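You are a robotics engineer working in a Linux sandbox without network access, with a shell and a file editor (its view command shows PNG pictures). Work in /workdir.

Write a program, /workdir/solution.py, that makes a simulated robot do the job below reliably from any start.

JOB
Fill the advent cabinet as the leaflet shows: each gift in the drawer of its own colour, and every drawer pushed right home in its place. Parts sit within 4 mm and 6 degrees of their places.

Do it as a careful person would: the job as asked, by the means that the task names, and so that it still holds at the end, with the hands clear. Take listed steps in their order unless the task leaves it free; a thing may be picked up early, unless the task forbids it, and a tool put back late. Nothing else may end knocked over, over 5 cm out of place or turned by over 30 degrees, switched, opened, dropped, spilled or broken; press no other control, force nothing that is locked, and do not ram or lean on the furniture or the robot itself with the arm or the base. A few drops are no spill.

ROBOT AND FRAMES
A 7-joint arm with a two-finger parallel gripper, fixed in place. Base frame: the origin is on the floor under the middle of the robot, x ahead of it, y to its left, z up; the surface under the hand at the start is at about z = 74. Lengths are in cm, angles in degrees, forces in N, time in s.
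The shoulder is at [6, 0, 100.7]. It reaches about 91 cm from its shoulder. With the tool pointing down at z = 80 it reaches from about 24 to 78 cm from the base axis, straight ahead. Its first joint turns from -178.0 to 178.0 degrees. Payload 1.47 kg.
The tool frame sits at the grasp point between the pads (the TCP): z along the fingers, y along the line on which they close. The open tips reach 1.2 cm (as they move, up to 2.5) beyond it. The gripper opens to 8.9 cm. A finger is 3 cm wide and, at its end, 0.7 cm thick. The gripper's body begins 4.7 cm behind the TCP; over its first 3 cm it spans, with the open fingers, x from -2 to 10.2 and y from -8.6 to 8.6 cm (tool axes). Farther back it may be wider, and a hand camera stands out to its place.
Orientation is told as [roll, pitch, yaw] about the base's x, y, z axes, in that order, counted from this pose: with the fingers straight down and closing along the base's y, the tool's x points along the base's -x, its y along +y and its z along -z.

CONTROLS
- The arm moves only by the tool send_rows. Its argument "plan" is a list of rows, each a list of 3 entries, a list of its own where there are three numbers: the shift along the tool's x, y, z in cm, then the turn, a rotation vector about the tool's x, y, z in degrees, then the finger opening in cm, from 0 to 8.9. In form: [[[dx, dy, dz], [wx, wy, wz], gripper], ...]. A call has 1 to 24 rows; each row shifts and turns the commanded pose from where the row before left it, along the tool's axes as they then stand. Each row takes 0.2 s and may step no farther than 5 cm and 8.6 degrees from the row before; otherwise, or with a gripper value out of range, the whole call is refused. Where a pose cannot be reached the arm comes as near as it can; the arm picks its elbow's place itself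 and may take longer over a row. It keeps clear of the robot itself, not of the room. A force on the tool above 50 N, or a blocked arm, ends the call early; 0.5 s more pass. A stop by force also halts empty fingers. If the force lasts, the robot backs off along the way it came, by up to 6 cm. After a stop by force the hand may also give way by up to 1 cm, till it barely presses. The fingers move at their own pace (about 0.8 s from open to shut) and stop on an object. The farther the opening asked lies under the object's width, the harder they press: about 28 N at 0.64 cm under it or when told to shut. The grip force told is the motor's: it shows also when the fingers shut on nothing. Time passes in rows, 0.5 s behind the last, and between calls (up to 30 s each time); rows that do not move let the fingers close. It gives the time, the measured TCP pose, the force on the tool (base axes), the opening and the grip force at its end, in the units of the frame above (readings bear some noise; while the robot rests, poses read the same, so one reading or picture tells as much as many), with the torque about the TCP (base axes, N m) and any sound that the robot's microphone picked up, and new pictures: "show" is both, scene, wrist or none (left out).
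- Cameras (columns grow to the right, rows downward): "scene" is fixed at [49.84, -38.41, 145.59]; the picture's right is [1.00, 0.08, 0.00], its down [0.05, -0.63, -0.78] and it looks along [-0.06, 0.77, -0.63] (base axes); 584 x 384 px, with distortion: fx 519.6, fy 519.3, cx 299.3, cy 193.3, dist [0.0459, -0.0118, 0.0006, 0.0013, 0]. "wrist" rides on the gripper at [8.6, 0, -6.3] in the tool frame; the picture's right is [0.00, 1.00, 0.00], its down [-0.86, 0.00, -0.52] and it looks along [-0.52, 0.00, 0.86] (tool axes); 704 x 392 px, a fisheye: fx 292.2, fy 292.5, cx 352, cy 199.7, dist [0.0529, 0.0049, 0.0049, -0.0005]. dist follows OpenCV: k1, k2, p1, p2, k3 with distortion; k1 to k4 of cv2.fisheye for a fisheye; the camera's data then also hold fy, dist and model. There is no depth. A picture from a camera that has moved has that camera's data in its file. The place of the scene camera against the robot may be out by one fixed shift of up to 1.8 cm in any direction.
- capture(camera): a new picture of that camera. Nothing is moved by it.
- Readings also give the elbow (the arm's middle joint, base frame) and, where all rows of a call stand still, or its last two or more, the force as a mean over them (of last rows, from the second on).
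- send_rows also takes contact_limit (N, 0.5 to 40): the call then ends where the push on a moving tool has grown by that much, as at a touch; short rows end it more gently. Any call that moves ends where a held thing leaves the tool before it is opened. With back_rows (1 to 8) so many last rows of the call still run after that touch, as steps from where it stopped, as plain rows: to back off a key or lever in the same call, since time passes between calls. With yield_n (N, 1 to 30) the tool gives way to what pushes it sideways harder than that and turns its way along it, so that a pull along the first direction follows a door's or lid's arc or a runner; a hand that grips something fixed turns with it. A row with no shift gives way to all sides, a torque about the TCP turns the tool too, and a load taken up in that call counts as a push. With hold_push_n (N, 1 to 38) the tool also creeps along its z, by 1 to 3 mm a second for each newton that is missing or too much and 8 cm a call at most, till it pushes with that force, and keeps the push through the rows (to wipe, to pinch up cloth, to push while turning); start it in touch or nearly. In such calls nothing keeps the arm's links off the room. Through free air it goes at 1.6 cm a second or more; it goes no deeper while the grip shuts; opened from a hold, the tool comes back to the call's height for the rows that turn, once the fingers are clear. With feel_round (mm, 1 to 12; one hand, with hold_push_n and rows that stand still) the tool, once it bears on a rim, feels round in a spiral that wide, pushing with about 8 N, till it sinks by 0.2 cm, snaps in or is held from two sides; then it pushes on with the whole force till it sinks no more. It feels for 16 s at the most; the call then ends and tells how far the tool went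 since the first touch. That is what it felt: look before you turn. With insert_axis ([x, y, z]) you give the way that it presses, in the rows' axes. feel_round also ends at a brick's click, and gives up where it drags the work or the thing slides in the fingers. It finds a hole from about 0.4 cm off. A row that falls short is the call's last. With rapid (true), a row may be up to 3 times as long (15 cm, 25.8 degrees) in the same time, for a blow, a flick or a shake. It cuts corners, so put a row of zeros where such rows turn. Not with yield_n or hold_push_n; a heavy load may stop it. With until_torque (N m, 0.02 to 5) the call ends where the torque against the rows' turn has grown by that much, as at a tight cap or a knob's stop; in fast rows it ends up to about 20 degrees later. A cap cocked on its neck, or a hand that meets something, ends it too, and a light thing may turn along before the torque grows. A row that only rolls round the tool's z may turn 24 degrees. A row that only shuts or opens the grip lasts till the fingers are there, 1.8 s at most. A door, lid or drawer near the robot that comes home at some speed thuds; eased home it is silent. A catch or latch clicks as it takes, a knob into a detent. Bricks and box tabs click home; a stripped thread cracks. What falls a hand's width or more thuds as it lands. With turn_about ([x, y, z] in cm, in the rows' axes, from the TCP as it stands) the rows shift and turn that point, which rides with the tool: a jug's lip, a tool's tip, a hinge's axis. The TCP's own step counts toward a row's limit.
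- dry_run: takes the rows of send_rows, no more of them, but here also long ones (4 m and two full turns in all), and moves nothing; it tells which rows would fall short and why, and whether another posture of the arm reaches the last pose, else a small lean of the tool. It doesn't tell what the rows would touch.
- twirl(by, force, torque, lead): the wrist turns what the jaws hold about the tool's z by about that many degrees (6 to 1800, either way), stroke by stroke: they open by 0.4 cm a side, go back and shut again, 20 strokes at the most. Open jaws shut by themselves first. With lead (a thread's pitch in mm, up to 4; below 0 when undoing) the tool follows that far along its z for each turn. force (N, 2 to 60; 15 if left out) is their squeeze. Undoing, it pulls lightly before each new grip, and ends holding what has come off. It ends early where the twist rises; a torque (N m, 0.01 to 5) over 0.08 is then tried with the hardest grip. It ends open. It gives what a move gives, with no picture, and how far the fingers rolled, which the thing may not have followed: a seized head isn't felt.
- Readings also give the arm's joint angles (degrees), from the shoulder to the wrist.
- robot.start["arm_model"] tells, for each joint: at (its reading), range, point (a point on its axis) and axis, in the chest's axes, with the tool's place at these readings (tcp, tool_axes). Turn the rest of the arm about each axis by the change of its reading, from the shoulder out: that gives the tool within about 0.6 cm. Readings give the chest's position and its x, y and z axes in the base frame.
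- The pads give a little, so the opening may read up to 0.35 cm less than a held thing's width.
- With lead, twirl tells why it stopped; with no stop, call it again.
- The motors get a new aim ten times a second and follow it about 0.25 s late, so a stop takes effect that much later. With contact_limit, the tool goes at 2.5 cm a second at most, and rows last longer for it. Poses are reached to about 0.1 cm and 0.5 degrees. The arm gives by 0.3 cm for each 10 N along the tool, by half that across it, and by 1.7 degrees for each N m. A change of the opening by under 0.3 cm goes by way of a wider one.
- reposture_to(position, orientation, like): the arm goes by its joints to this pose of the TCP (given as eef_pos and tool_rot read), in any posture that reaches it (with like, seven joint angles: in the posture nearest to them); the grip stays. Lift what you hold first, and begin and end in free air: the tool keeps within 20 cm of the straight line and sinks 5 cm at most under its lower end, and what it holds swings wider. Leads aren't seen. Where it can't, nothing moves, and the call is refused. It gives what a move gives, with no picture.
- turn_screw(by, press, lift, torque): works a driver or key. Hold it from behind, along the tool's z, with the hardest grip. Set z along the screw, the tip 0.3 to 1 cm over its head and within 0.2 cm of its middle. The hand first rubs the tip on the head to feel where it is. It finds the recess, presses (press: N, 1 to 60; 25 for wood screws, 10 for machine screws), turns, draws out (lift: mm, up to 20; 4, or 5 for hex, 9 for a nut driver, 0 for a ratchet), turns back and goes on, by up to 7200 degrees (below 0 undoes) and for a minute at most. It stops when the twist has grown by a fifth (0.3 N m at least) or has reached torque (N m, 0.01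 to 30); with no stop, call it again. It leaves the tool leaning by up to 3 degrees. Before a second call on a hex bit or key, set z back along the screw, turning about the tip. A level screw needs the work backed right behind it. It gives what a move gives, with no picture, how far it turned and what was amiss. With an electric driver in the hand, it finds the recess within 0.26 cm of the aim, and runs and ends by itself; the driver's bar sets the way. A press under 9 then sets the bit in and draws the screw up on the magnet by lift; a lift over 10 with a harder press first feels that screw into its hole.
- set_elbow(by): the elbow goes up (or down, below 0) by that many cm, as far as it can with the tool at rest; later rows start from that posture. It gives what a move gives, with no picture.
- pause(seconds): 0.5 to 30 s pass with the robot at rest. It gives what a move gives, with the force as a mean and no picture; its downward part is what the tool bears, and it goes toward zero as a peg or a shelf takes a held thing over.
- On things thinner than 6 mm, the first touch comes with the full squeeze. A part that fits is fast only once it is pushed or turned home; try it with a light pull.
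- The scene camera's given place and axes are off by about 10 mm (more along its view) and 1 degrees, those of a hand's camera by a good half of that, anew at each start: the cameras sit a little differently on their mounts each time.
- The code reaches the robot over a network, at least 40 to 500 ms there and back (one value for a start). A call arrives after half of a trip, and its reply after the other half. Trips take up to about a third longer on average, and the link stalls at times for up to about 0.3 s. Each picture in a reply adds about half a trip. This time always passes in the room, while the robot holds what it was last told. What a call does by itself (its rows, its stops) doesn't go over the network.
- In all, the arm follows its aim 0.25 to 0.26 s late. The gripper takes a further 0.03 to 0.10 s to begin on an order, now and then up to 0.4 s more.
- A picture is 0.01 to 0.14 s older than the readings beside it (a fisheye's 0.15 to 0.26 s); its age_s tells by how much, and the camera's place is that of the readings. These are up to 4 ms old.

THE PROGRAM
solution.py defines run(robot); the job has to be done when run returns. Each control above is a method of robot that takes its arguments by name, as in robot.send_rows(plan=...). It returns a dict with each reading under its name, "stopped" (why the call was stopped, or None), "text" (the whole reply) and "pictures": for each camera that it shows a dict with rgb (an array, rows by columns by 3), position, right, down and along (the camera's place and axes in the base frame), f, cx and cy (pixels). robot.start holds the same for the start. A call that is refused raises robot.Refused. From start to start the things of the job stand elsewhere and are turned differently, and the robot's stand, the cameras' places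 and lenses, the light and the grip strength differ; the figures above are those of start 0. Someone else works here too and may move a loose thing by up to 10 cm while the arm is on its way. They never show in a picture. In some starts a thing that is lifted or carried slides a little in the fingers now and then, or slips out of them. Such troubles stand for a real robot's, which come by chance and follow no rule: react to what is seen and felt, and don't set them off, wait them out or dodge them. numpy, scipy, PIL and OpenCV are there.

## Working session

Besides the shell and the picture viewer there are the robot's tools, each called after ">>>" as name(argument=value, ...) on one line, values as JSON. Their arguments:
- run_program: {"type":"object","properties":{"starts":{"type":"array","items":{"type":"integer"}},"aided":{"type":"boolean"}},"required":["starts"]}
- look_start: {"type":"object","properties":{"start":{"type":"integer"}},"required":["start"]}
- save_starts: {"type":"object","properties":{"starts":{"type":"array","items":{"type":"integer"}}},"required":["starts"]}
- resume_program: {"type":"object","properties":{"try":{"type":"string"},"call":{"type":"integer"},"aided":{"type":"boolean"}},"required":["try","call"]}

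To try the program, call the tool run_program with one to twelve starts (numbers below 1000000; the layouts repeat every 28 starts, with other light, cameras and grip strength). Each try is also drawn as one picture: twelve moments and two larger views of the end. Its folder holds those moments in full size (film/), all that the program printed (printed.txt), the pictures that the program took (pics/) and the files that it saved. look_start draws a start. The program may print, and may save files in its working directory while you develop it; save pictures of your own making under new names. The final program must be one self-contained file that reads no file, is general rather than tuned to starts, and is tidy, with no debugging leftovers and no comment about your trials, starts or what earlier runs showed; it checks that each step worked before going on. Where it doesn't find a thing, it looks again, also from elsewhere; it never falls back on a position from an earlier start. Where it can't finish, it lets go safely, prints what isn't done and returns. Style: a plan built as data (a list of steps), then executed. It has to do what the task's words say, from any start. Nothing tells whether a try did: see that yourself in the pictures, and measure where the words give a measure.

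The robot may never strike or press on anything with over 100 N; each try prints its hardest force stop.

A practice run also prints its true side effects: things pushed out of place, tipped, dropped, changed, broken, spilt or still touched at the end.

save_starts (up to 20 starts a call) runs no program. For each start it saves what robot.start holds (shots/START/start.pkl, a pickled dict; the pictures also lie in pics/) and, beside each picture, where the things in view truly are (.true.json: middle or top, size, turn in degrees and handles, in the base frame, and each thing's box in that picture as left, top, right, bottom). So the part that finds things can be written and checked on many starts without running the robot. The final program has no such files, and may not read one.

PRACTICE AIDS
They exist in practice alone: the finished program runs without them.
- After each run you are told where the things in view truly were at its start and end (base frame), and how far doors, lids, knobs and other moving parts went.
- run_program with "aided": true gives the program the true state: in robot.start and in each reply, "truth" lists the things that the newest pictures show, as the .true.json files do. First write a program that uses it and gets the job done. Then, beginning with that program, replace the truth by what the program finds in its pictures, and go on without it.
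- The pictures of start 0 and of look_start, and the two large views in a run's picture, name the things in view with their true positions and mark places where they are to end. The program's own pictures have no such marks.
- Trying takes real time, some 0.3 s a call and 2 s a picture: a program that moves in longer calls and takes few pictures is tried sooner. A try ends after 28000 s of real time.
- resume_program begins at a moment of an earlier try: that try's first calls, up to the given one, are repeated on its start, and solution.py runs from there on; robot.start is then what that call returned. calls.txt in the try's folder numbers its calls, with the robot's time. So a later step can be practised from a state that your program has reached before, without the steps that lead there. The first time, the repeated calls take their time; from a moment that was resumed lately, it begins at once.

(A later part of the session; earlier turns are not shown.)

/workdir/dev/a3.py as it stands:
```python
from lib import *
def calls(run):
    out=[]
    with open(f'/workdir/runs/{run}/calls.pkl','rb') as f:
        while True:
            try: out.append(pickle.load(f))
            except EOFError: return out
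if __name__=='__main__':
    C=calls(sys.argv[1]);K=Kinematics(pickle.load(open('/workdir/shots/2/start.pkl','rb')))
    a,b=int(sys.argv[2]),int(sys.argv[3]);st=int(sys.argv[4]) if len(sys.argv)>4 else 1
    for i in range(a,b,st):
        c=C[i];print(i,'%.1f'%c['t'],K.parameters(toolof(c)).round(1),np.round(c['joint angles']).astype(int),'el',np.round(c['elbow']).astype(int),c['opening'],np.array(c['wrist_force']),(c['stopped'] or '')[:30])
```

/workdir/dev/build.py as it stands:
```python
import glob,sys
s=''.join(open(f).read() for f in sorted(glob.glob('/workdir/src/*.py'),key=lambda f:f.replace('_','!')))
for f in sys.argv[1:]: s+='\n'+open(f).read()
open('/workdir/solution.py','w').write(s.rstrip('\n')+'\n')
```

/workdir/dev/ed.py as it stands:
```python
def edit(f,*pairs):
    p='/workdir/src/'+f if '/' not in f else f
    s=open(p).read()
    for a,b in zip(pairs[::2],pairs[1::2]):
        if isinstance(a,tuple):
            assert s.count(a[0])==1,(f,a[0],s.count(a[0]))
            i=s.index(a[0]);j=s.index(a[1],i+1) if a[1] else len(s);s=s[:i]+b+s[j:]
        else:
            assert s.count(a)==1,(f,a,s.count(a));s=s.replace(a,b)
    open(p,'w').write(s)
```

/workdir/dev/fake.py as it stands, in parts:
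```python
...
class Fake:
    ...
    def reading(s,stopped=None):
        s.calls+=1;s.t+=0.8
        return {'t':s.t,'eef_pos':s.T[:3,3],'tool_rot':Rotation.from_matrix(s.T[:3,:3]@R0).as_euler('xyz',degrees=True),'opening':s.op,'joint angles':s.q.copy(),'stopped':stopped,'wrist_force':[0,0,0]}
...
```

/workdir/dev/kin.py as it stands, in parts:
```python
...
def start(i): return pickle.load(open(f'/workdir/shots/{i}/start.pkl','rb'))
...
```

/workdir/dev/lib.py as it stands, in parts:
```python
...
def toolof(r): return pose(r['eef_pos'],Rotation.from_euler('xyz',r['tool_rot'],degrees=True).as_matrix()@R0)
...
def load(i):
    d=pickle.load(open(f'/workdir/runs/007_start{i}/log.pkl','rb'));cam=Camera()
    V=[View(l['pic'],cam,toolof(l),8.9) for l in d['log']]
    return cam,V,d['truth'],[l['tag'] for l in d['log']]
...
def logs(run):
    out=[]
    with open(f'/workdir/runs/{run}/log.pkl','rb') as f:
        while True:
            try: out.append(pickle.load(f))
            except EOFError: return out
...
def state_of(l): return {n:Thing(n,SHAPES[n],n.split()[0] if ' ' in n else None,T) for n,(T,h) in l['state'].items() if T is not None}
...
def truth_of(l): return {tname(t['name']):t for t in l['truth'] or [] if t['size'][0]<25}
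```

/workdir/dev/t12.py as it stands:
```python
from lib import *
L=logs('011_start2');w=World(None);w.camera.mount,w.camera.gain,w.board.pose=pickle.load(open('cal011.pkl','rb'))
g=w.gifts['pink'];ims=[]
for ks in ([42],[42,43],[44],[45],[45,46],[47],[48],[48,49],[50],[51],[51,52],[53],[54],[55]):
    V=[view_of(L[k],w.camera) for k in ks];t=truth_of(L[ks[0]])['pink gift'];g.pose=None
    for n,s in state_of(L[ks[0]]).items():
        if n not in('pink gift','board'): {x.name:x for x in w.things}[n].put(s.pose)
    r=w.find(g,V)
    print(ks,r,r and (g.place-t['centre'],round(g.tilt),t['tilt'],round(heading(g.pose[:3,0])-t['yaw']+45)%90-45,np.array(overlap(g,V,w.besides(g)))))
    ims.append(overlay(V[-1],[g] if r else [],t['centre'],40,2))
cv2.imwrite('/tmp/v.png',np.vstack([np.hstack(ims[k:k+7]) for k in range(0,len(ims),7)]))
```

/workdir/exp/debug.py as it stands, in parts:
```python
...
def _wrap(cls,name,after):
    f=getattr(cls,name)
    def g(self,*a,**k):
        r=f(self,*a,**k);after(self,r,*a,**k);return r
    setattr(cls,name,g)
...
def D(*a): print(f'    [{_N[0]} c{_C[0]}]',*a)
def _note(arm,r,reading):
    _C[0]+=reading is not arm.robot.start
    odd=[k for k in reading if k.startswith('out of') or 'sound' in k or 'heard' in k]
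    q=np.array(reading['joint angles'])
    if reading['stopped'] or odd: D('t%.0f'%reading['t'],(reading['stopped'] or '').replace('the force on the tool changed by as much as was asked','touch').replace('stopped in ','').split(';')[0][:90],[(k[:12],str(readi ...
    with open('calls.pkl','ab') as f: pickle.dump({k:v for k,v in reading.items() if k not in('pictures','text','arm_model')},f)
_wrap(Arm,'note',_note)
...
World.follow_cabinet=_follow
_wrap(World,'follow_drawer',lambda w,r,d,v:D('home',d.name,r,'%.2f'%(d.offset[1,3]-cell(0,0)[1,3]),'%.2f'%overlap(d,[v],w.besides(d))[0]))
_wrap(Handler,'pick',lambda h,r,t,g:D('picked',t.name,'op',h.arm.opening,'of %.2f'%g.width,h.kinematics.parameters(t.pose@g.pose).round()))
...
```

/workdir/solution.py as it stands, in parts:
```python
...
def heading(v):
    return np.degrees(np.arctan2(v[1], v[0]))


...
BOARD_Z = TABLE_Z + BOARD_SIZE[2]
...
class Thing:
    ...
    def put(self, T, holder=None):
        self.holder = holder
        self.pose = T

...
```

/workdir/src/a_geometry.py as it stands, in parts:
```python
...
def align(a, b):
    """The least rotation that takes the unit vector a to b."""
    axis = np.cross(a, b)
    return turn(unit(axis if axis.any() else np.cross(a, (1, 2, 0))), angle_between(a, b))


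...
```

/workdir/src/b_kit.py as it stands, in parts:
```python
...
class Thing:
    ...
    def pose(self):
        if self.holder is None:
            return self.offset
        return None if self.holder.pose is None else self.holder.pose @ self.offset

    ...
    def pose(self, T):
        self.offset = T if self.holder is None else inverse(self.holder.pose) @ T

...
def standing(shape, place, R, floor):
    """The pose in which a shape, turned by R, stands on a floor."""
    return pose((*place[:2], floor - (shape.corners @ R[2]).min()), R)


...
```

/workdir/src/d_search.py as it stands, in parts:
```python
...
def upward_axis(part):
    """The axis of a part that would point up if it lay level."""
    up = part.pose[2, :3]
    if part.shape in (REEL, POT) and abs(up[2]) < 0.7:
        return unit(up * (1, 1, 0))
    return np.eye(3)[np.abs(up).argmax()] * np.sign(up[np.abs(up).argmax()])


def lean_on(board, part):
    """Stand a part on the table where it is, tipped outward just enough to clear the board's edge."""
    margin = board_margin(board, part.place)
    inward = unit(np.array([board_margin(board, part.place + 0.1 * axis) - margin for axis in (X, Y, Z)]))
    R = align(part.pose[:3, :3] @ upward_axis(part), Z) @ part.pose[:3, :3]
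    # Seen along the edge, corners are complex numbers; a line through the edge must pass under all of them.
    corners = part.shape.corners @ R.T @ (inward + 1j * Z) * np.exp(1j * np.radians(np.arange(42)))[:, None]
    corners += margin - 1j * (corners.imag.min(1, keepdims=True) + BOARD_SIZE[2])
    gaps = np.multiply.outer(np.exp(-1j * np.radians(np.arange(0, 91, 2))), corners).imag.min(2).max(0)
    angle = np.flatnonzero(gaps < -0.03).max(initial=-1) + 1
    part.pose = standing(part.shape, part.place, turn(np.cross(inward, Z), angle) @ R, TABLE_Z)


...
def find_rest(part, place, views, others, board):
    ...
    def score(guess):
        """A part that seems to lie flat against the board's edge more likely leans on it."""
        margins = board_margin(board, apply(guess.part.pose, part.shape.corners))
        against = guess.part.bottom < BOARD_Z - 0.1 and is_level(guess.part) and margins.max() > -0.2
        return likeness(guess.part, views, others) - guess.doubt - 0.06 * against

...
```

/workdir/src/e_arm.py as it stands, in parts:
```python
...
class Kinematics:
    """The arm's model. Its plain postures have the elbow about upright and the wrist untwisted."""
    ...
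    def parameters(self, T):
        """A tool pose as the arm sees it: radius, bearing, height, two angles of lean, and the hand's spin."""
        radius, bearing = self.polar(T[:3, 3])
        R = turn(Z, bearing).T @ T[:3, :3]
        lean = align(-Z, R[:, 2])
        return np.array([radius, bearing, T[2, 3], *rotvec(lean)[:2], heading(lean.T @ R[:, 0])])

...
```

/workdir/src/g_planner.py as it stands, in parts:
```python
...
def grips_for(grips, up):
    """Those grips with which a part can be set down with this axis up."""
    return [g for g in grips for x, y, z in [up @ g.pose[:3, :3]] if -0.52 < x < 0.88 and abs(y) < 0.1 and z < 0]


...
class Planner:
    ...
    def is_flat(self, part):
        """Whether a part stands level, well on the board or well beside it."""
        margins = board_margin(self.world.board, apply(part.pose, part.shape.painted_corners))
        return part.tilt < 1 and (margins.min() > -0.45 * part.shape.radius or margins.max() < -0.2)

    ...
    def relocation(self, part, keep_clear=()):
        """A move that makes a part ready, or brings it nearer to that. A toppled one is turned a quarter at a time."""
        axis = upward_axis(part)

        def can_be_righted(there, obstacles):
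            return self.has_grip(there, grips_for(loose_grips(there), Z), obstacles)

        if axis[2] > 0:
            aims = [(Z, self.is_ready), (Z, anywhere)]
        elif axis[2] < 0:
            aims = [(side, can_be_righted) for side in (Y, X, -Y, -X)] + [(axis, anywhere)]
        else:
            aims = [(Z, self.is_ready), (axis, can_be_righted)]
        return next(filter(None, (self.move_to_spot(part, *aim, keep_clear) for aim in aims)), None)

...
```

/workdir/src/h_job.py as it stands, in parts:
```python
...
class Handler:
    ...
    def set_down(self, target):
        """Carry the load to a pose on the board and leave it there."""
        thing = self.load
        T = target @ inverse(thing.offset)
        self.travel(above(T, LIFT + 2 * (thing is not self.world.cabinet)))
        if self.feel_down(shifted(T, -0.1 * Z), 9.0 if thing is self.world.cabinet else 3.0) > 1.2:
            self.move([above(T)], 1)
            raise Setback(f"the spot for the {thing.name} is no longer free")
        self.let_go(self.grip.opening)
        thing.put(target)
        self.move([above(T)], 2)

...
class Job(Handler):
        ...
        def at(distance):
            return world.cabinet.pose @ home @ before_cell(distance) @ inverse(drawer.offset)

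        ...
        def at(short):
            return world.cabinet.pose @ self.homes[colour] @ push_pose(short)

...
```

```bash
kill -- -$(cat /tmp/bash_jobs.1000/69468ee82a94/pid); cd /workdir/dev && python - <<'E'
from ed import *
edit('d_search.py',"margins.max() > -0.2","margins.max() > -0.4",
'''def lean_on(board, part):''','''def levelled(part):
    """A part's axes as they would be if it lay level."""
    return align(part.pose[:3, :3] @ upward_axis(part), Z) @ part.pose[:3, :3]


def lean_on(board, part):''',
"    R = align(part.pose[:3, :3] @ upward_axis(part), Z) @ part.pose[:3, :3]\n    # Seen","    R = levelled(part)\n    # Seen")
edit('g_planner.py',"margins.max() < -0.2)","margins.max() < -0.4)","abs(y) < 0.1 and","abs(y) < 0.55 and",
"        return next(filter(None, (self.move_to_spot","        aims.append((part.pose[2, :3], anywhere))\n        return next(filter(None, (self.move_to_spot",
"aims = [(side, can_be_righted) for side in (Y, X, -Y, -X)] + [(axis, anywhere)]","aims = [(side, can_be_righted) for side in (Y, X, -Y, -X)]")
edit('h_job.py',"        thing.put(target)\n","        thing.put(standing(thing.shape, target[:3, 3], levelled(thing.at(target)), BOARD_Z))\n")
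E
OMP_NUM_THREADS=1 python t12.py 2>&1 | head -20;  OMP_NUM_THREADS=1 timeout 200 python -u fake.py '[12]' v 2>&1 | head -30
```

```text
[42] True (array([-0.41, -0.36, -0.1 ]), 90, 26, -3, array([ 0.91, -0.45,  0.01,  1.  ]))
[42, 43] True (array([-0.03, -0.12, -0.02]), 22, 26, -1, array([ 0.81, -0.09,  0.05,  2.  ]))
[44] True (array([-0.02,  0.02, -0.  ]), 24, 26, -2, array([ 0.81, -0.28,  0.26,  1.  ]))
[45] True (array([-0.09, -0.09, -0.4 ]), 0, 26, 2, array([0.9, 0. , 0. , 1. ]))
[45, 46] True (array([-0.06, -0.08, -0.02]), 22, 26, 2, array([ 0.82, -0.39,  0.32,  2.  ]))
[47] True (array([-0.05, -0.02, -0.01]), 22, 25, 3, array([ 0.81, -0.26,  0.3 ,  1.  ]))
[48] True (array([ 0.02,  0.  , -0.01]), 22, 25, 4, array([ 0.81, -0.38,  0.11,  1.  ]))
[48, 49] True (array([-0.01, -0.  , -0.01]), 23, 25, 1, array([ 0.81, -0.42,  0.07,  2.  ]))
[50] True (array([0.  , 0.04, 0.  ]), 22, 25, 5, array([ 0.8 , -0.28,  0.24,  1.  ]))
[51] True (array([-0.07, -0.18, -0.4 ]), 0, 25, -2, array([0.89, 0.  , 0.  , 1.  ]))
[51, 52] True (array([-0.06, -0.09, -0.4 ]), 0, 25, 0, array([0.86, 0.  , 0.  , 1.55]))
[53] True (array([-0.13, -0.07,  0.  ]), 0, 0, 0, array([ 0.86, -0.13,  0.46,  1.  ]))
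[54] True (array([-0.06, -0.06,  0.  ]), 0, 0, 0, array([0.7, 0. , 0. , 1. ]))
[55] True (array([-0.02, -0.11,  0.  ]), 0, 0, 0, array([0.9 , 0.11, 0.18, 1.  ]))
find the things
stand the cabinet on the board
   pick yellow drawer [ 66.   2.  79.   0.  -0. -33.] t 38
   pick green gift [ 76.  -3.  78.  -4. -30. -21.] t 71
   pick cabinet [ 62.  23.  91. -14.  -6. -68.] t 96
put the red gift into its drawer
   pick red drawer [48. 38. 79.  0. -0. 46.] t 124
   pick red gift [ 37.  24.  78.   0.   0. -57.] t 150
centre the red gift
slide the red drawer into its cell
   pick red drawer [ 49.  31.  78.  20. -22.  43.] t 177
push the red drawer home
put the green gift into its drawer
   pick green drawer [52. -8. 79.  0. -0. 89.] t 222
   pick green gift [50. 10. 78.  0. -0.  0.] t 247
centre the green gift
slide the green drawer into its cell
   pick green drawer [ 54.  28.  78.  20. -22.  42.] t 274
push the green drawer home
put the yellow gift into its drawer
   pick yellow gift [67. 55. 78.  0.  0. 42.] t 321
centre the yellow gift
slide the yellow drawer into its cell
   pick yellow drawer [ 60.  -5.  78.  25.  16. 123.] t 354
push the yellow drawer home
put the blue gift into its drawer
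   pick blue drawer [ 33.  42.  79.   0.  -0. -24.] t 403
   pick blue gift [ 44.  10.  79.   0.   0. -12.] t 425
centre the blue gift
slide the blue drawer into its cellbash: kill: (-4696) - No such process
```

```bash
cd /workdir && python - <<'E'
import sys;sys.path.insert(0,'dev')
from ed import *
edit('/workdir/exp/debug.py',"_wrap(World,'follow_drawer'",'''_fs=find_seat
def find_seat(g,d,v):
    T,s=_fs(g,d,v);D('seat',g.name,T[:2,3],'%.0f sc %.2f'%(heading(T[:3,0]),s));return T,s
_wrap(World,'follow_drawer\'''',
"    with open('calls.pkl','ab') as f: pickle.dump({k:v for k,v in reading.items() if k not in('pictures','text','arm_model')},f)",
"    with open('calls.pkl','ab') as f: pickle.dump({'by':[f.name for f in traceback.extract_stack()[:-2] if f.name!='g'][-7:],'wall':time.time(),'cpu':time.process_time(),**{k:v for k,v in reading.items() if k not in('pictures','text','arm_model')}},f)")
E
python dev/build.py exp/debug.py && python -c "import ast;ast.parse(open('solution.py').read())"
```

```text
(no output)
```

>>> run_program(starts=[12,3,10,6], aided=true)

```text
start 12: the program ran to its end; ended at 668 s after 341 calls; force stops 0; side effects: none; picture: runs/017_start12/film.png
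truly, at the start (base frame, cm): advent cabinet middle [61.8, 22.2, 83.5], turned -45.0 degrees; red drawer middle [44.1, 30.3, 76.7], turned 173.0 degrees; red ribbon reel middle [40.0, 15.6, 75.8], turned -68.0 degrees; green drawer middle [57.5, -7.7, 76.7], turned -9.0 degrees; green ink cube middle [81.8, -3.8, 75.3], turned 67.0 degrees; yellow drawer middle [72.0, 3.0, 76.7], turned 149.0 degrees; yellow glitter pot middle [44.4, 54.8, 75.0], turned -59.0 degrees; blue drawer middle [29.6, 21.6, 76.7], turned -73.0 degrees; blue tiny parcel middle [49.6, 8.0, 75.8], turned -1.0 degrees; pink drawer middle [66.5, -12.7, 76.7], turned 50.0 degrees; pink ink cube middle [56.4, 2.6, 75.8], turned -42.0 degrees; teal drawer middle [39.5, 37.0, 76.7], turned -45.0 degrees; teal glitter pot middle [39.9, 49.9, 75.0], turned 44.0 degrees; orange drawer middle [49.4, 18.9, 76.7], turned 93.0 degrees; orange tiny parcel middle [33.0, 12.9, 75.2], turned -144.0 degrees; purple drawer middle [63.0, 7.3, 76.7], turned -123.0 degrees
truly, at the end (base frame, cm): advent cabinet middle [70.6, 14.2, 83.5], turned -45.0 degrees; red drawer middle [44.0, 30.3, 76.7], turned 173.0 degrees; red ribbon reel middle [39.9, 15.6, 75.8], turned -68.0 degrees; green drawer middle [57.4, -7.7, 76.7], turned -9.0 degrees; green ink cube middle [55.6, 8.7, 75.8], turned 50.0 degrees; yellow drawer middle [64.7, -2.5, 76.7], turned 28.0 degrees; yellow glitter pot middle [44.4, 54.8, 75.0], turned -59.0 degrees; blue drawer middle [29.5, 21.6, 76.7], turned -73.0 degrees; blue tiny parcel middle [49.5, 8.0, 75.8], turned -1.0 degrees; pink drawer middle [66.4, -12.7, 76.7], turned 50.0 degrees; pink ink cube middle [56.3, 2.6, 75.8], turned -42.0 degrees; teal drawer middle [39.4, 37.0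, 76.7], turned -45.0 degrees; teal glitter pot middle [39.9, 49.9, 75.0], turned 44.0 degrees; orange drawer middle [49.3, 18.9, 76.7], turned 93.0 degrees; orange tiny parcel middle [33.0, 12.9, 75.2], turned -144.0 degrees; purple drawer middle [62.9, 7.3, 76.7], turned -122.0 degrees
ouch  F [ 1.5 -0.8 -2.1] q  feel_down
  the spot for the cabinet is no longer free
    [72 c299] t591 row 4: touch  F [ 1.3 -1.1 -3.6] q  feel_down
  the spot for the cabinet is no longer free
    [73 c303] t598 row 4: touch  F [-1.2 -1.2 -6.4] q  feel_down
  the spot for the cabinet is no longer free
    [74 c307] t605 row 4: touch  F [-0.6  0.2 -4.6] q  feel_down
  the spot for the cabinet is no longer free
    [75 c311] t612 row 4: touch  F [-0.6  0.3 -5.5] q  feel_down
  the spot for the cabinet is no longer free
    [76 c315] t618 row 4: touch  F [-0.3 -0.1 -3.9] q  feel_down
  the spot for the cabinet is no longer free
    [77 c319] t625 row 4: touch  F [ 1.2 -0.2 -3.2] q  feel_down
  the spot for the cabinet is no longer free
    [78 c323] t632 row 4: touch  F [ 1.1 -0.3 -2.8] q  feel_down
  the spot for the cabinet is no longer free
    [79 c327] t639 row 4: touch  F [ 0.1  0.  -4.1] q  feel_down
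  the spot for the cabinet is no longer free
    [80 c331] t646 row 4: touch  F [ 0.  -0.1 -3.9] q  feel_down
  the spot for the cabinet is no longer free
    [81 c335] t653 row 4: touch  F [ 2.  -1.2 -2.1] q  feel_down
  the spot for the cabinet is no longer free
    [81 c337] t657 row 10: touch  F [ 0.2  0.6 -3.5] q  run
    [81 c341] t668  [('out of reach', 'row 3 (row 3: the arm is stretched; short by 0.5 cm and 0.0 degrees)')] F [-1.3 -0.2  0.1] q [ 30.  55. -61.  22.  39. 102.  50.] run
Not done: stand the cabinet on the board; put the red gift into its drawer; centre the red gift; slide the red drawer into its cell; push the red drawer home; put the green gift into its drawer; centre the green gift; slide the green drawer into its cell; push the green drawer home; put the yellow gift into its drawer; centre the yellow gift; slide the yellow drawer into its cell; push the yellow drawer home; put the blue gift into its drawer; centre the blue gift; slide the blue drawer into its cell; push the blue drawer home; put the pink gift into its drawer; centre the pink gift; slide the pink drawer into its cell; push the pink drawer home; put the teal gift into its drawer; centre the teal gift; slide the teal drawer into its cell; push the teal drawer home; put the orange gift into its drawer; centre the orange gift; slide the orange drawer into its cell; push the orange drawer home; put the purple gift into its drawer; centre the purple gift; slide the purple drawer into its cell; push the purple drawer home; check the cabinet
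    [81 c341] real 1248 cpu 183

start 3: the program ran to its end; ended at 896 s after 389 calls; force stops 0; side effects: none; picture: runs/017_start3/film.png
truly, at the start (base frame, cm): advent cabinet middle [33.1, 60.5, 83.2], turned -125.0 degrees; red drawer middle [17.4, 59.1, 76.7], turned -45.0 degrees; red ribbon reel middle [33.0, 41.5, 75.8], turned 76.0 degrees; green drawer middle [29.2, 24.4, 76.7], turned 138.0 degrees; green ink cube middle [23.1, 63.4, 75.8], turned -37.0 degrees; yellow drawer middle [48.9, 28.0, 76.7], turned -90.0 degrees; yellow glitter pot middle [19.3, 27.9, 75.4], turned -127.0 degrees; blue drawer middle [-6.1, 72.4, 75.8], turned -110.0 degrees; blue tiny parcel middle [14.7, 47.1, 75.8], turned -92.0 degrees; pink drawer middle [39.1, 19.0, 76.7], turned -45.0 degrees; pink ink cube middle [26.2, 33.1, 75.8], turned 71.0 degrees; teal drawer middle [7.1, 68.4, 76.7], turned -15.0 degrees; teal glitter pot middle [3.1, 41.0, 75.2], turned -43.0 degrees; orange drawer middle [6.1, 52.9, 76.7], turned 70.0 degrees; orange tiny parcel middle [25.4, 46.6, 75.8], turned 126.0 degrees; purple drawer middle [42.1, 34.4, 76.7], turned -45.0 degrees
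truly, at the end (base frame, cm): advent cabinet middle [33.9, 50.7, 83.5], turned -45.0 degrees; red drawer middle [27.0, 55.2, 84.5], turned -45.0 degrees; green drawer middle [30.7, 51.4, 84.5], turned -46.0 degrees; yellow drawer middle [34.5, 47.6, 84.5], turned -45.0 degrees; blue drawer middle [38.3, 43.8, 84.5], turned -45.0 degrees; pink drawer middle [27.0, 55.1, 80.3], turned -45.0 degrees; teal drawer middle [11.8, 61.7, 76.7], turned -46.0 degrees; teal glitter pot middle [3.1, 41.0, 75.2], turned -43.0 degrees; orange drawer middle [6.2, 52.9, 76.7], turned 70.0 degrees; orange tiny parcel middle [25.4, 46.6, 75.8], turned 126.0 degrees; purple drawer middle [42.1, 34.4, 76.7], turned -45.0 degrees; purple ribbon reel middle [50.5, 37.1, 75.8], turned 130.0 degrees; black project board middle [26.5, 43.5, 74.4], turned -45.0 degrees
 by 2.5 cm and 0.0 degre")] F [ 0.  -0.7 -0.1] q [ 28.  17.  96. 149. -88.  70. 142.] travel
  the arm was stopped on its way
    [55 c380] t886  [('out of reach', "row 1 (row 1: the arm would meet the robot's body; short by 2.6 cm and 0.0 degre")] F [0.2 0.1 0. ] q [ 28.  17.  96. 149. -88.  70. 142.] travel
  the arm was stopped on its way
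    [55 c381] t887  [('out of reach', "row 1 (row 1: the arm would meet the robot's body; short by 2.5 cm and 0.0 degre")] F [0.1 0.5 0. ] q [ 28.  17.  96. 149. -88.  70. 142.] travel
  the arm was stopped on its way
    [55 c382] t888  [('out of reach', "row 1 (row 1: the arm would meet the robot's body; short by 2.5 cm and 0.0 degre")] F [-0.3  0.6  0. ] q [ 28.  17.  96. 149. -88.  70. 142.] travel
  the arm was stopped on its way
    [55 c383] t890  [('out of reach', "row 1 (row 1: the arm would meet the robot's body; short by 2.5 cm and 0.0 degre")] F [-0.3  0.1 -0.2] q [ 28.  17.  96. 149. -88.  70. 142.] travel
  the arm was stopped on its way
    [55 c384] t891  [('out of reach', "row 1 (row 1: the arm would meet the robot's body; short by 2.5 cm and 0.0 degre")] F [0.  0.4 0.4] q [ 28.  17.  96. 149. -88.  70. 142.] travel
  the arm was stopped on its way
    [55 c385] t892  [('out of reach', "row 1 (row 1: the arm would meet the robot's body; short by 2.6 cm and 0.0 degre")] F [ 0.  -0.2  0.4] q [ 28.  17.  96. 149. -88.  70. 142.] travel
  the arm was stopped on its way
    [55 c386] t894  [('out of reach', "row 1 (row 1: the arm would meet the robot's body; short by 2.6 cm and 0.0 degre")] F [0.5 0.3 0.3] q [ 28.  17.  96. 149. -88.  70. 142.] travel
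  the arm was stopped on its way
    [55 c387] t895  [('out of reach', "row 1 (row 1: the arm would meet the robot's body; short by 2.4 cm and 0.0 degre")] F [0.2 0.4 1. ] q [ 28.  17.  96. 149. -88.  70. 142.] travel
  the arm was stopped on its way
    [55 c388] t896  [('out of reach', "row 1 (row 1: the arm would meet the robot's body; short by 0.5 cm and 0.0 degre")] F [0.  0.4 0.5] q [ 28.  17.  96. 149. -88.  70. 142.] run
Not done: put the teal gift into its drawer; centre the teal gift; slide the teal drawer into its cell; push the teal drawer home; put the orange gift into its drawer; centre the orange gift; slide the orange drawer into its cell; push the orange drawer home; put the purple gift into its drawer; centre the purple gift; slide the purple drawer into its cell; push the purple drawer home; check the cabinet
    [55 c388] real 1222 cpu 158

start 10: the program ran to its end; ended at 922 s after 422 calls; force stops 0; side effects: none; picture: runs/017_start10/film.png
truly, at the start (base frame, cm): advent cabinet middle [54.8, 36.4, 83.5], turned -45.0 degrees; red drawer middle [38.6, 45.0, 76.7], turned -45.0 degrees; red ribbon reel middle [12.4, 46.0, 74.9], turned 48.0 degrees; green drawer middle [48.4, 6.1, 76.6], turned 101.0 degrees; green ink cube middle [55.0, -2.9, 75.2], turned 126.0 degrees; yellow drawer middle [72.0, 17.0, 76.7], turned 128.0 degrees; yellow glitter pot middle [26.8, 27.5, 75.4], turned -140.0 degrees; blue drawer middle [21.0, 49.0, 76.3], turned -137.0 degrees; blue tiny parcel middle [37.9, 29.3, 75.8], turned 110.0 degrees; pink drawer middle [60.3, 4.9, 76.7], turned -45.0 degrees; pink ink cube middle [56.6, 10.7, 75.8], turned 150.0 degrees; teal drawer middle [24.1, 61.4, 75.8], turned -74.0 degrees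; teal glitter pot middle [48.1, 53.0, 75.0], turned -114.0 degrees; orange drawer middle [29.5, 39.4, 76.7], turned 114.0 degrees; orange tiny parcel middle [41.6, 32.9, 75.8], turned 136.0 degrees; purple drawer middle [59.0, 17.2, 76.7], turned -113.0 degrees
truly, at the end (base frame, cm): advent cabinet middle [54.8, 36.4, 83.5], turned -45.0 degrees; red drawer middle [47.9, 40.8, 84.5], turned -45.0 degrees; green drawer middle [51.7, 37.0, 84.5], turned -45.0 degrees; yellow drawer middle [55.5, 33.2, 84.5], turned -45.0 degrees; blue drawer middle [59.2, 29.5, 84.5], turned -45.0 degrees; pink drawer middle [47.9, 40.8, 80.3], turned -45.0 degrees; teal drawer middle [24.1, 61.4, 75.8], turned -74.0 degrees; teal glitter pot middle [49.2, 59.7, 75.0], turned -24.0 degrees; orange drawer middle [29.5, 39.4, 76.7], turned 114.0 degrees; orange tiny parcel middle [41.7, 32.9, 75.8], turned 136.0 degrees; purple drawer middle [59.0, 17.2, 76.7], turned -113.0 degrees; purple ribbon reel middle [42.9, 18.6, 75.8], turned 23.0 degrees
 FOUND teal gift 4
    [59 c361] NOT FOUND teal gift 1
    [60 c363] NOT FOUND teal gift 5
    [60 c363] NOT FOUND teal gift 1
    [61 c365] NOT FOUND teal gift 6
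    [61 c365] NOT FOUND teal gift 1
    [62 c367] NOT FOUND teal gift 7
    [62 c367] NOT FOUND teal gift 1
    [63 c369] NOT FOUND teal gift 8
    [63 c369] NOT FOUND teal gift 1
    [63 c371] reposture
    [64 c372] NOT FOUND teal gift 9
    [64 c372] NOT FOUND teal gift 1
    [64 c374] reposture
    [65 c375] NOT FOUND teal gift 10
    [65 c375] NOT FOUND teal gift 1
    [66 c377] NOT FOUND teal gift 11
    [66 c377] NOT FOUND teal gift 1
    [67 c379] NOT FOUND teal gift 12
    [67 c379] NOT FOUND teal gift 1
    [67 c381] reposture
    [68 c382] NOT FOUND teal gift 13
    [68 c382] NOT FOUND teal gift 1
    [69 c384] NOT FOUND teal gift 14
    [69 c384] NOT FOUND teal gift 1
  it found no way there; nothing moved
  it found no way there; nothing moved
  it found no way there; nothing moved
  it found no way there; nothing moved
  it found no way there; nothing moved
  it found no way there; nothing moved
  it found no way there; nothing moved
  it found no way there; nothing moved
  it found no way there; nothing moved
  it found no way there; nothing moved
  it found no way there; nothing moved
  it found no way there; nothing moved
  it found no way there; nothing moved
  it found no way there; nothing moved
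  it found no way there; nothing moved
  it found no way there; nothing moved
  it found no way there; nothing moved
  it found no way there; nothing moved
  it found no way there; nothing moved
  it found no way there; nothing moved
  it found no way there; nothing moved
  it found no way there; nothing moved
  it found no way there; nothing moved
  it found no way there; nothing moved
  it found no way there; nothing moved
  it found no way there; nothing moved
  it found no way there; nothing moved
  it found no way there; nothing moved
  it found no way there; nothing moved
  it found no way there; nothing moved
  it found no way there; nothing moved
Not done: put the teal gift into its drawer; centre the teal gift; slide the teal drawer into its cell; push the teal drawer home; put the orange gift into its drawer; centre the orange gift; slide the orange drawer into its cell; push the orange drawer home; put the purple gift into its drawer; centre the purple gift; slide the purple drawer into its cell; push the purple drawer home; check the cabinet
    [69 c391] real 1242 cpu 152

start 6: the program ran to its end; ended at 1402 s after 625 calls; force stops 0; side effects: none; picture: runs/017_start6/film.png
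truly, at the start (base frame, cm): advent cabinet middle [41.3, 48.7, 83.3], turned -117.0 degrees; red drawer middle [22.3, 50.3, 76.7], turned 14.0 degrees; red ribbon reel middle [35.0, 10.8, 74.9], turned -37.0 degrees; green drawer middle [40.8, 20.8, 76.7], turned 145.0 degrees; green ink cube middle [58.5, 29.1, 75.8], turned -141.0 degrees; yellow drawer middle [53.5, 15.5, 76.7], turned -44.0 degrees; yellow glitter pot middle [2.9, 62.0, 75.0], turned -5.0 degrees; blue drawer middle [9.1, 49.0, 76.7], turned -45.0 degrees; blue tiny parcel middle [37.5, 29.6, 75.8], turned 121.0 degrees; pink drawer middle [41.5, 7.0, 76.7], turned 102.0 degrees; pink ink cube middle [47.7, 33.5, 75.8], turned 1.0 degrees; teal drawer middle [14.7, 60.0, 76.7], turned -91.0 degrees; teal glitter pot middle [6.7, 40.5, 75.4], turned 139.0 degrees; orange drawer middle [15.6, 41.3, 76.7], turned -174.0 degrees; orange tiny parcel middle [24.6, 22.8, 75.5], turned -172.0 degrees; purple drawer middle [49.2, 27.3, 76.7], turned -45.0 degrees
truly, at the end (base frame, cm): advent cabinet middle [39.0, 42.0, 83.5], turned -45.0 degrees; red drawer middle [32.1, 46.4, 84.5], turned -45.0 degrees; green drawer middle [35.9, 42.6, 84.5], turned -45.0 degrees; yellow drawer middle [39.7, 38.8, 84.5], turned -45.0 degrees; blue drawer middle [43.4, 35.1, 84.5], turned -45.0 degrees; pink drawer middle [32.1, 46.4, 80.3], turned -45.0 degrees; teal drawer middle [35.9, 42.7, 80.3], turned -45.0 degrees; orange drawer middle [39.6, 38.9, 80.3], turned -45.0 degrees; purple drawer middle [49.3, 15.4, 76.7], turned -31.0 degrees; purple ribbon reel middle [49.8, 16.2, 76.2], turned 98.0 degrees; black project board middle [33.6, 36.4, 74.4], turned -45.0 degrees
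 no longer where it was
    [104 c560] NOT FOUND purple drawer 1
    [105 c562] find purple drawer [49.68 16.2  76.7 ] tilt 0 [0.77 0.17 0.   1.  ]
slide the purple drawer into its cell
    [106 c565] NOT FOUND purple drawer 1
  the purple drawer is no longer where it was
    [107 c568] NOT FOUND purple drawer 1
    [108 c570] find purple drawer [49.69 16.18 76.7 ] tilt 0 [0.76 0.16 0.   1.  ]
slide the purple drawer into its cell
    [109 c573] NOT FOUND purple drawer 1
  the purple drawer is no longer where it was
    [110 c576] NOT FOUND purple drawer 1
    [111 c578] find purple drawer [49.68 16.17 76.7 ] tilt 0 [0.79 0.18 0.   1.  ]
slide the purple drawer into its cell
    [112 c581] NOT FOUND purple drawer 1
  the purple drawer is no longer where it was
    [113 c584] NOT FOUND purple drawer 1
    [114 c586] find purple drawer [49.66 16.16 76.7 ] tilt 0 [0.77 0.16 0.   1.  ]
slide the purple drawer into its cell
    [115 c589] NOT FOUND purple drawer 1
  the purple drawer is no longer where it was
    [115 c592] reposture
    [116 c593] NOT FOUND purple drawer 1
    [117 c595] find purple drawer [49.69 16.19 76.7 ] tilt 0 [0.78 0.18 0.   1.  ]
slide the purple drawer into its cell
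    [118 c598] NOT FOUND purple drawer 1
  the purple drawer is no longer where it was
    [119 c601] NOT FOUND purple drawer 1
    [120 c603] find purple drawer [49.69 16.17 76.7 ] tilt 0 [0.77 0.16 0.   1.  ]
slide the purple drawer into its cell
    [121 c606] NOT FOUND purple drawer 1
  the purple drawer is no longer where it was
    [122 c609] NOT FOUND purple drawer 1
    [123 c611] find purple drawer [49.69 16.13 76.7 ] tilt 0 [0.8  0.16 0.   1.  ]
slide the purple drawer into its cell
    [124 c614] NOT FOUND purple drawer 1
  the purple drawer is no longer where it was
    [125 c617] NOT FOUND purple drawer 1
    [126 c619] find purple drawer [49.7  16.18 76.7 ] tilt 0 [0.78 0.18 0.   1.  ]
check the cabinet
    [127 c621] cab [0.02 0.04] -0.13 sup 0.84
    [127 c621] home red drawer True -0.06 0.84
    [127 c621] home green drawer True -0.07 0.87
    [127 c621] home pink drawer True -0.10 0.74
    [127 c621] home teal drawer True 0.00 0.86
    [128 c623] cab [ 0.04 -0.03] 0.24 sup 0.81
    [128 c623] home yellow drawer True -0.05 0.96
    [128 c623] home blue drawer True -0.07 0.84
    [128 c623] home orange drawer True -0.03 0.93
Not done: centre the purple gift; slide the purple drawer into its cell; push the purple drawer home
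    [128 c625] real 1747 cpu 214
```

```bash
cd /workdir; ls runs | tail -5
cut -c1-200 runs/017_start12/printed.txt | head -120
```

```text
016_start2
017_start10
017_start12
017_start3
017_start6
find the things
    [-1 c1] reposture
    [5 c14] reposture
    [6 c15] cam [ 8.36  0.58 -5.15] [-24.84 -24.08  87.44] missing [] odd [('green gift', 19), ('orange gift', 90)]
stand the cabinet on the board
    [7 c23] picked yellow drawer op 5.61 of 5.60 [ 66.   2.  81.  -0.   0. -33.]
    [7 c25] t97 row 12: touch  F [-0.5  0.   0.8] q  feel_down
    [7 c27] set down [64.27 -1.78 76.7 ]
    [9 c32] find green gift [81.86 -3.77 75.31] tilt 18 [ 0.93 -0.23  0.13  2.  ]
    [9 c37] picked green gift op 2.38 of 2.40 [ 76.  -3.  79.  -6. -30. -24.]
    [9 c39] t136 row 13: touch  F [-0.3  0.1  1.4] q  feel_down
    [9 c41] set down [55.56  8.6  75.8 ]
    [10 c44] cab [-0.03 -0.02] -0.13 sup 0.92
    [10 c49] picked cabinet op 0.4 of 0.40 [ 62.  23.  93. -14.  -6. -68.]
    [10 c51] t157 row 3: touch  F [-2.6  1.1  1.9] q  feel_down
  the spot for the cabinet is no longer free
    [11 c55] t164 row 4: touch  F [-0.2 -0.7 -3.7] q  feel_down
  the spot for the cabinet is no longer free
    [12 c59] t172 row 5: touch  F [ 0.3  0.4 -4.6] q  feel_down
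  the spot for the cabinet is no longer free
    [13 c63] t179 row 4: touch  F [ 0.8 -0.4 -2.3] q  feel_down
  the spot for the cabinet is no longer free
    [14 c67] t186 row 3: touch  F [ 0.1 -0.4 -3.5] q  feel_down
  the spot for the cabinet is no longer free
    [15 c71] t193 row 3: touch  F [ 1.5 -1.  -2.6] q  feel_down
  the spot for the cabinet is no longer free
    [16 c75] t201 row 3: touch  F [ 1.6 -0.8 -2.3] q  feel_down
  the spot for the cabinet is no longer free
    [17 c79] t208 row 3: touch  F [ 0.7 -1.1 -3.8] q  feel_down
  the spot for the cabinet is no longer free
    [18 c83] t214 row 3: touch  F [ 0.7 -0.9 -3.8] q  feel_down
  the spot for the cabinet is no longer free
    [19 c87] t221 row 3: touch  F [ 0.6 -0.8 -4. ] q  feel_down
  the spot for the cabinet is no longer free
    [20 c91] t227 row 3: touch  F [ 1.2 -0.1 -3.7] q  feel_down
  the spot for the cabinet is no longer free
    [21 c95] t234 row 3: touch  F [ 0.6 -1.8 -4. ] q  feel_down
  the spot for the cabinet is no longer free
    [22 c99] t240 row 3: touch  F [ 1.8 -1.5 -1.9] q  feel_down
  the spot for the cabinet is no longer free
    [23 c103] t248 row 4: touch  F [ 0.  -1.2 -4.8] q  feel_down
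  the spot for the cabinet is no longer free
    [24 c107] t255 row 3: touch  F [ 1.3 -0.8 -3.5] q  feel_down
  the spot for the cabinet is no longer free
    [25 c111] t262 row 4: touch  F [ 1.8 -1.5 -3.5] q  feel_down
  the spot for the cabinet is no longer free
    [26 c115] t269 row 3: touch  F [ 1.6 -1.2 -3. ] q  feel_down
  the spot for the cabinet is no longer free
    [27 c119] t276 row 4: touch  F [ 1.2 -0.1 -3.9] q  feel_down
  the spot for the cabinet is no longer free
    [28 c123] t283 row 4: touch  F [ 0.3 -1.2 -3. ] q  feel_down
  the spot for the cabinet is no longer free
    [29 c127] t290 row 4: touch  F [ 1.5 -1.  -2. ] q  feel_down
  the spot for the cabinet is no longer free
    [30 c131] t296 row 4: touch  F [ 0.4 -0.9 -3.5] q  feel_down
  the spot for the cabinet is no longer free
    [31 c135] t303 row 4: touch  F [ 0.6  0.  -3.9] q  feel_down
  the spot for the cabinet is no longer free
    [32 c139] t310 row 4: touch  F [ 1.7 -1.1 -1.7] q  feel_down
  the spot for the cabinet is no longer free
    [33 c143] t317 row 4: touch  F [ 0.6 -0.3 -3.7] q  feel_down
  the spot for the cabinet is no longer free
    [34 c147] t324 row 4: touch  F [ 1.1 -0.4 -3.4] q  feel_down
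  the spot for the cabinet is no longer free
    [35 c151] t331 row 4: touch  F [-0.3 -0.4 -4.2] q  feel_down
  the spot for the cabinet is no longer free
    [36 c155] t338 row 4: touch  F [ 1.2 -0.9 -2. ] q  feel_down
  the spot for the cabinet is no longer free
    [37 c159] t345 row 4: touch  F [ 0.1 -0.7 -4.3] q  feel_down
  the spot for the cabinet is no longer free
    [38 c163] t352 row 4: touch  F [-0.8  0.1 -4.7] q  feel_down
  the spot for the cabinet is no longer free
    [39 c167] t359 row 4: touch  F [-0.7  0.3 -3.9] q  feel_down
  the spot for the cabinet is no longer free
    [40 c171] t366 row 4: touch  F [ 1.8 -0.1 -3.5] q  feel_down
  the spot for the cabinet is no longer free
    [41 c175] t373 row 4: touch  F [ 0.5 -0.1 -3.1] q  feel_down
  the spot for the cabinet is no longer free
    [42 c179] t380 row 4: touch  F [ 0.4 -1.1 -4.4] q  feel_down
  the spot for the cabinet is no longer free
    [43 c183] t387 row 4: touch  F [-1.3  0.6 -4.8] q  feel_down
  the spot for the cabinet is no longer free
    [44 c187] t394 row 4: touch  F [ 0.  -0.3 -4.9] q  feel_down
  the spot for the cabinet is no longer free
    [45 c191] t401 row 4: touch  F [ 0.4 -0.1 -4.4] q  feel_down
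  the spot for the cabinet is no longer free
    [46 c195] t408 row 4: touch  F [-0.8  0.  -3.9] q  feel_down
  the spot for the cabinet is no longer free
    [47 c199] t415 row 4: touch  F [ 0.8 -0.8 -3.5] q  feel_down
  the spot for the cabinet is no longer free
    [48 c203] t422 row 4: touch  F [ 0.9 -0.5 -3.6] q  feel_down
  the spot for the cabinet is no longer free
    [49 c207] t429 row 3: touch  F [ 1.1 -0.4 -2.4] q  feel_down
  the spot for the cabinet is no longer free
    [50 c211] t436 row 4: touch  F [-0.2  0.2 -4. ] q  feel_down
  the spot for the cabinet is no longer free
    [51 c215] t443 row 4: touch  F [ 0.1 -0.7 -5. ] q  feel_down
  the spot for the cabinet is no longer free
    [52 c219] t450 row 4: touch  F [-0.5  0.  -5.1] q  feel_down
  the spot for the cabinet is no longer free
    [53 c223] t457 row 4: touch  F [ 0.1 -0.5 -3.8] q  feel_down
  the spot for the cabinet is no longer free
    [54 c227] t464 row 4: touch  F [ 1.8 -0.7 -3.6] q  feel_down
  the spot for the cabinet is no longer free
    [55 c231] t471 row 4: touch  F [ 0.8  0.4 -4.2] q  feel_down
  the spot for the cabinet is no longer free
    [56 c235] t478 row 4: touch  F [ 0.1  0.3 -4.5] q  feel_down
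  the spot for the cabinet is no longer free
    [57 c239] t485 row 4: touch  F [ 0.6 -0.5 -4.1] q  feel_down
  the spot for the cabinet is no longer free
    [58 c243] t492 row 4: touch  F [-0.7 -0.6 -4.6] q  feel_down
  the spot for the cabinet is no longer free
    [59 c247] t500 row 4: touch  F [ 0.5 -0.9 -3.7] q  feel_down
  the spot for the cabinet is no longer free
    [60 c251] t506 row 4: touch  F [-0.6 -0.7 -4.2] q  feel_down
  the spot for the cabinet is no longer free
    [61 c255] t513 row 3: touch  F [ 0.6 -1.4 -3.3] q  feel_down
  the spot for the cabinet is no longer free
    [62 c259] t520 row 4: touch  F [-0.1 -0.3 -2.7] q  feel_down
  the spot for the cabinet is no longer free
```

```bash
cd /workdir/dev && python - <<'E' | head -30
from a3 import *
for r in ('017_start12','017_start3','017_start10','017_start6'):
    C=calls(r);print(r,time.strftime('%H:%M',time.gmtime(C[0]['wall'])),time.strftime('%H:%M',time.gmtime(C[-1]['wall'])),C[-1]['t'])
E
```

```text
017_start12 22:46 23:07 668.2
017_start3 22:46 23:06 895.8
017_start10 22:46 23:06 921.7
017_start6 22:46 23:15 1401.5
```

```bash
cd /workdir/dev && python - <<'E' | head -50
from a3 import *
C=calls('017_start12');K=Kinematics(pickle.load(open('/workdir/shots/12/start.pkl','rb')))
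for i in list(range(44,60))+[336,337,338,339,340]:
    c=C[i];t=truth_of(c).get('cabinet')
    print(i,c['by'][-4:-1],K.parameters(toolof(c)).round(1),c['opening'],np.array(c['wrist_force']),np.array(c['ft_torque']),t and (t['centre'],t['yaw'],t.get('tilt')),(c['stopped'] or '')[:20])
S=state_of(logs('017_start12')[11]);print(S['cabinet'].pose,S['board'].pose)
E
```

```text
44 ['look', 'picture', 'rest'] [ 61.5  23.5  95.9 -14.   -5.7 -68.4] 2.98 [-0.3  0.5 -0.8] [ 0.   -0.01  0.04] ([61.8, 22.2, 83.5], -45.0, 0) 
45 ['pick', 'move', 'follow'] [ 61.6  23.6  95.8 -13.9  -5.  -68.9] 2.98 [0.6 0.1 0.5] [ 0.   -0.01 -0.01] ([61.8, 22.2, 83.5], -45.0, 0) 
46 ['feel_down', 'move', 'follow'] [ 61.9  23.3  90.8 -13.9  -5.6 -68.2] 2.98 [0.4 1.  0.5] [-0.02  0.   -0.01] ([61.8, 22.2, 83.5], -45.0, 0) 
47 ['pick', 'settle', 'follow'] [ 61.8  23.   90.8 -13.9  -5.6 -67.9] 2.98 [ 0.6  0.8 -0.4] [ 0.04 -0.02  0.  ] ([61.8, 22.2, 83.5], -45.0, 0) 
48 ['pick', 'set_grip', 'rest'] [ 61.8  23.   90.8 -13.9  -5.7 -68. ] 0.4 [1.4 0.3 0. ] [ 0.06  0.02 -0.02] ([61.8, 22.2, 83.5], -45.0, 0) 
49 ['pick', 'move', 'follow'] [ 61.8  23.   92.6 -13.8  -5.8 -68. ] 0.4 [-0.4  0.  -6.1] [ 0.12 -0.06  0.  ] ([61.8, 22.3, 85.3], -45.0, 1) 
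50 ['travel', 'move', 'follow'] [ 69.1  11.8  92.6 -12.3  -8.4 -56.8] 0.4 [-0.2  2.5  2.4] [ 0.13  0.08 -0.11] ([70.0, 14.8, 83.5], -45.0, 0) 
51 ['feel_down', 'move', 'follow'] [ 69.1  11.8  92.6 -12.3  -8.3 -56.8] 0.4 [-2.6  1.1  1.9] [ 0.03  0.01 -0.03] ([70.0, 14.8, 83.5], -45.0, 0) stopped in row 3: th
52 ['set_down', 'move', 'follow'] [ 68.9  11.9  95.7 -12.9  -7.9 -56.8] 0.4 [-0.8  0.2 -6.8] [ 0.02 -0.15  0.02] ([70.4, 14.3, 86.2], -45.0, 6) 
53 ['regroup', 'picture', 'rest'] [ 68.9  11.9  95.8 -12.9  -7.9 -56.8] 0.4 [ 0.4 -0.9 -7. ] [ 0.02 -0.13  0.03] ([70.4, 14.3, 86.3], -45.0, 6) 
54 ['travel', 'move', 'follow'] [ 69.   11.6  92.8 -12.7  -7.8 -56.5] 0.4 [ 0.7 -0.9 -3.7] [-0.02  0.05  0.01] ([70.1, 14.3, 83.6], -45.0, 1) 
55 ['feel_down', 'move', 'follow'] [ 69.2  11.5  92.6 -12.3  -8.2 -56.2] 0.4 [-0.2 -0.7 -3.7] [-0.09  0.04  0.07] ([70.2, 14.3, 83.5], -45.0, 0) stopped in row 4: th
56 ['set_down', 'move', 'follow'] [ 68.9  12.   95.7 -12.3  -8.5 -56.9] 0.4 [ 0.9  0.  -6.6] [ 0.   -0.13  0.01] ([70.4, 14.6, 86.2], -45.0, 6) 
57 ['regroup', 'picture', 'rest'] [ 68.9  12.   95.7 -12.4  -8.5 -56.9] 0.4 [ 0.2 -0.6 -6. ] [-0.01 -0.15  0.01] ([70.4, 14.6, 86.2], -45.0, 6) 
58 ['travel', 'move', 'follow'] [ 69.1  11.6  93.  -12.8  -8.3 -56.3] 0.4 [ 3.2 -1.4 -1.3] [0.02 0.   0.05] ([70.2, 14.3, 83.7], -45.0, 1) 
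59 ['feel_down', 'move', 'follow'] [ 69.3  11.4  92.7 -12.7  -8.5 -56. ] 0.4 [ 0.3  0.4 -4.6] [-0.04  0.   -0.02] ([70.4, 14.2, 83.5], -44.0, 0) stopped in row 5: th
336 ['set_down', 'move', 'follow'] [ 68.7  12.   95.7 -12.5  -7.9 -57.2] 0.39 [-0.8 -0.3 -5.5] [-0.01 -0.14 -0.02] ([70.6, 14.1, 86.1], -45.0, 1) 
337 ['run', 'withdraw', 'follow'] [ 68.7  12.1  93.1 -12.4  -7.7 -57.3] 0.39 [ 0.2  0.6 -3.5] [-0.02 -0.15  0.05] ([70.6, 14.1, 83.5], -45.0, 1) stopped in row 10: t
338 ['let_go', 'set_grip', 'rest'] [ 68.7  12.   93.1 -12.8  -8.1 -57.3] 1.4 [0.2 0.2 0.3] [-0.03  0.   -0.03] ([70.6, 14.2, 83.5], -45.0, 0) 
339 ['run', 'withdraw', 'follow'] [ 68.3  12.5  98.  -12.8  -7.8 -57.8] 1.4 [0.  0.  0.4] [-0.01  0.   -0.01] ([70.6, 14.2, 83.5], -45.0, 0) 
340 ['run', 'withdraw', 'follow'] [ 67.3  13.5 109.5 -12.9  -8.  -58.8] 1.4 [ 0.4 -0.3  1.3] [-0.01 -0.01 -0.01] ([70.6, 14.2, 83.5], -45.0, 0) 
[[ 0.71  0.71  0.   69.59]
 [-0.71  0.71  0.01  9.51]
 [ 0.   -0.01  1.   79.95]
 [ 0.    0.    0.    1.  ]] [[-0.71 -0.71  0.   54.84]
 [ 0.71 -0.71  0.   15.24]
 [ 0.    0.    1.   74.  ]
 [ 0.    0.    0.    1.  ]]
```

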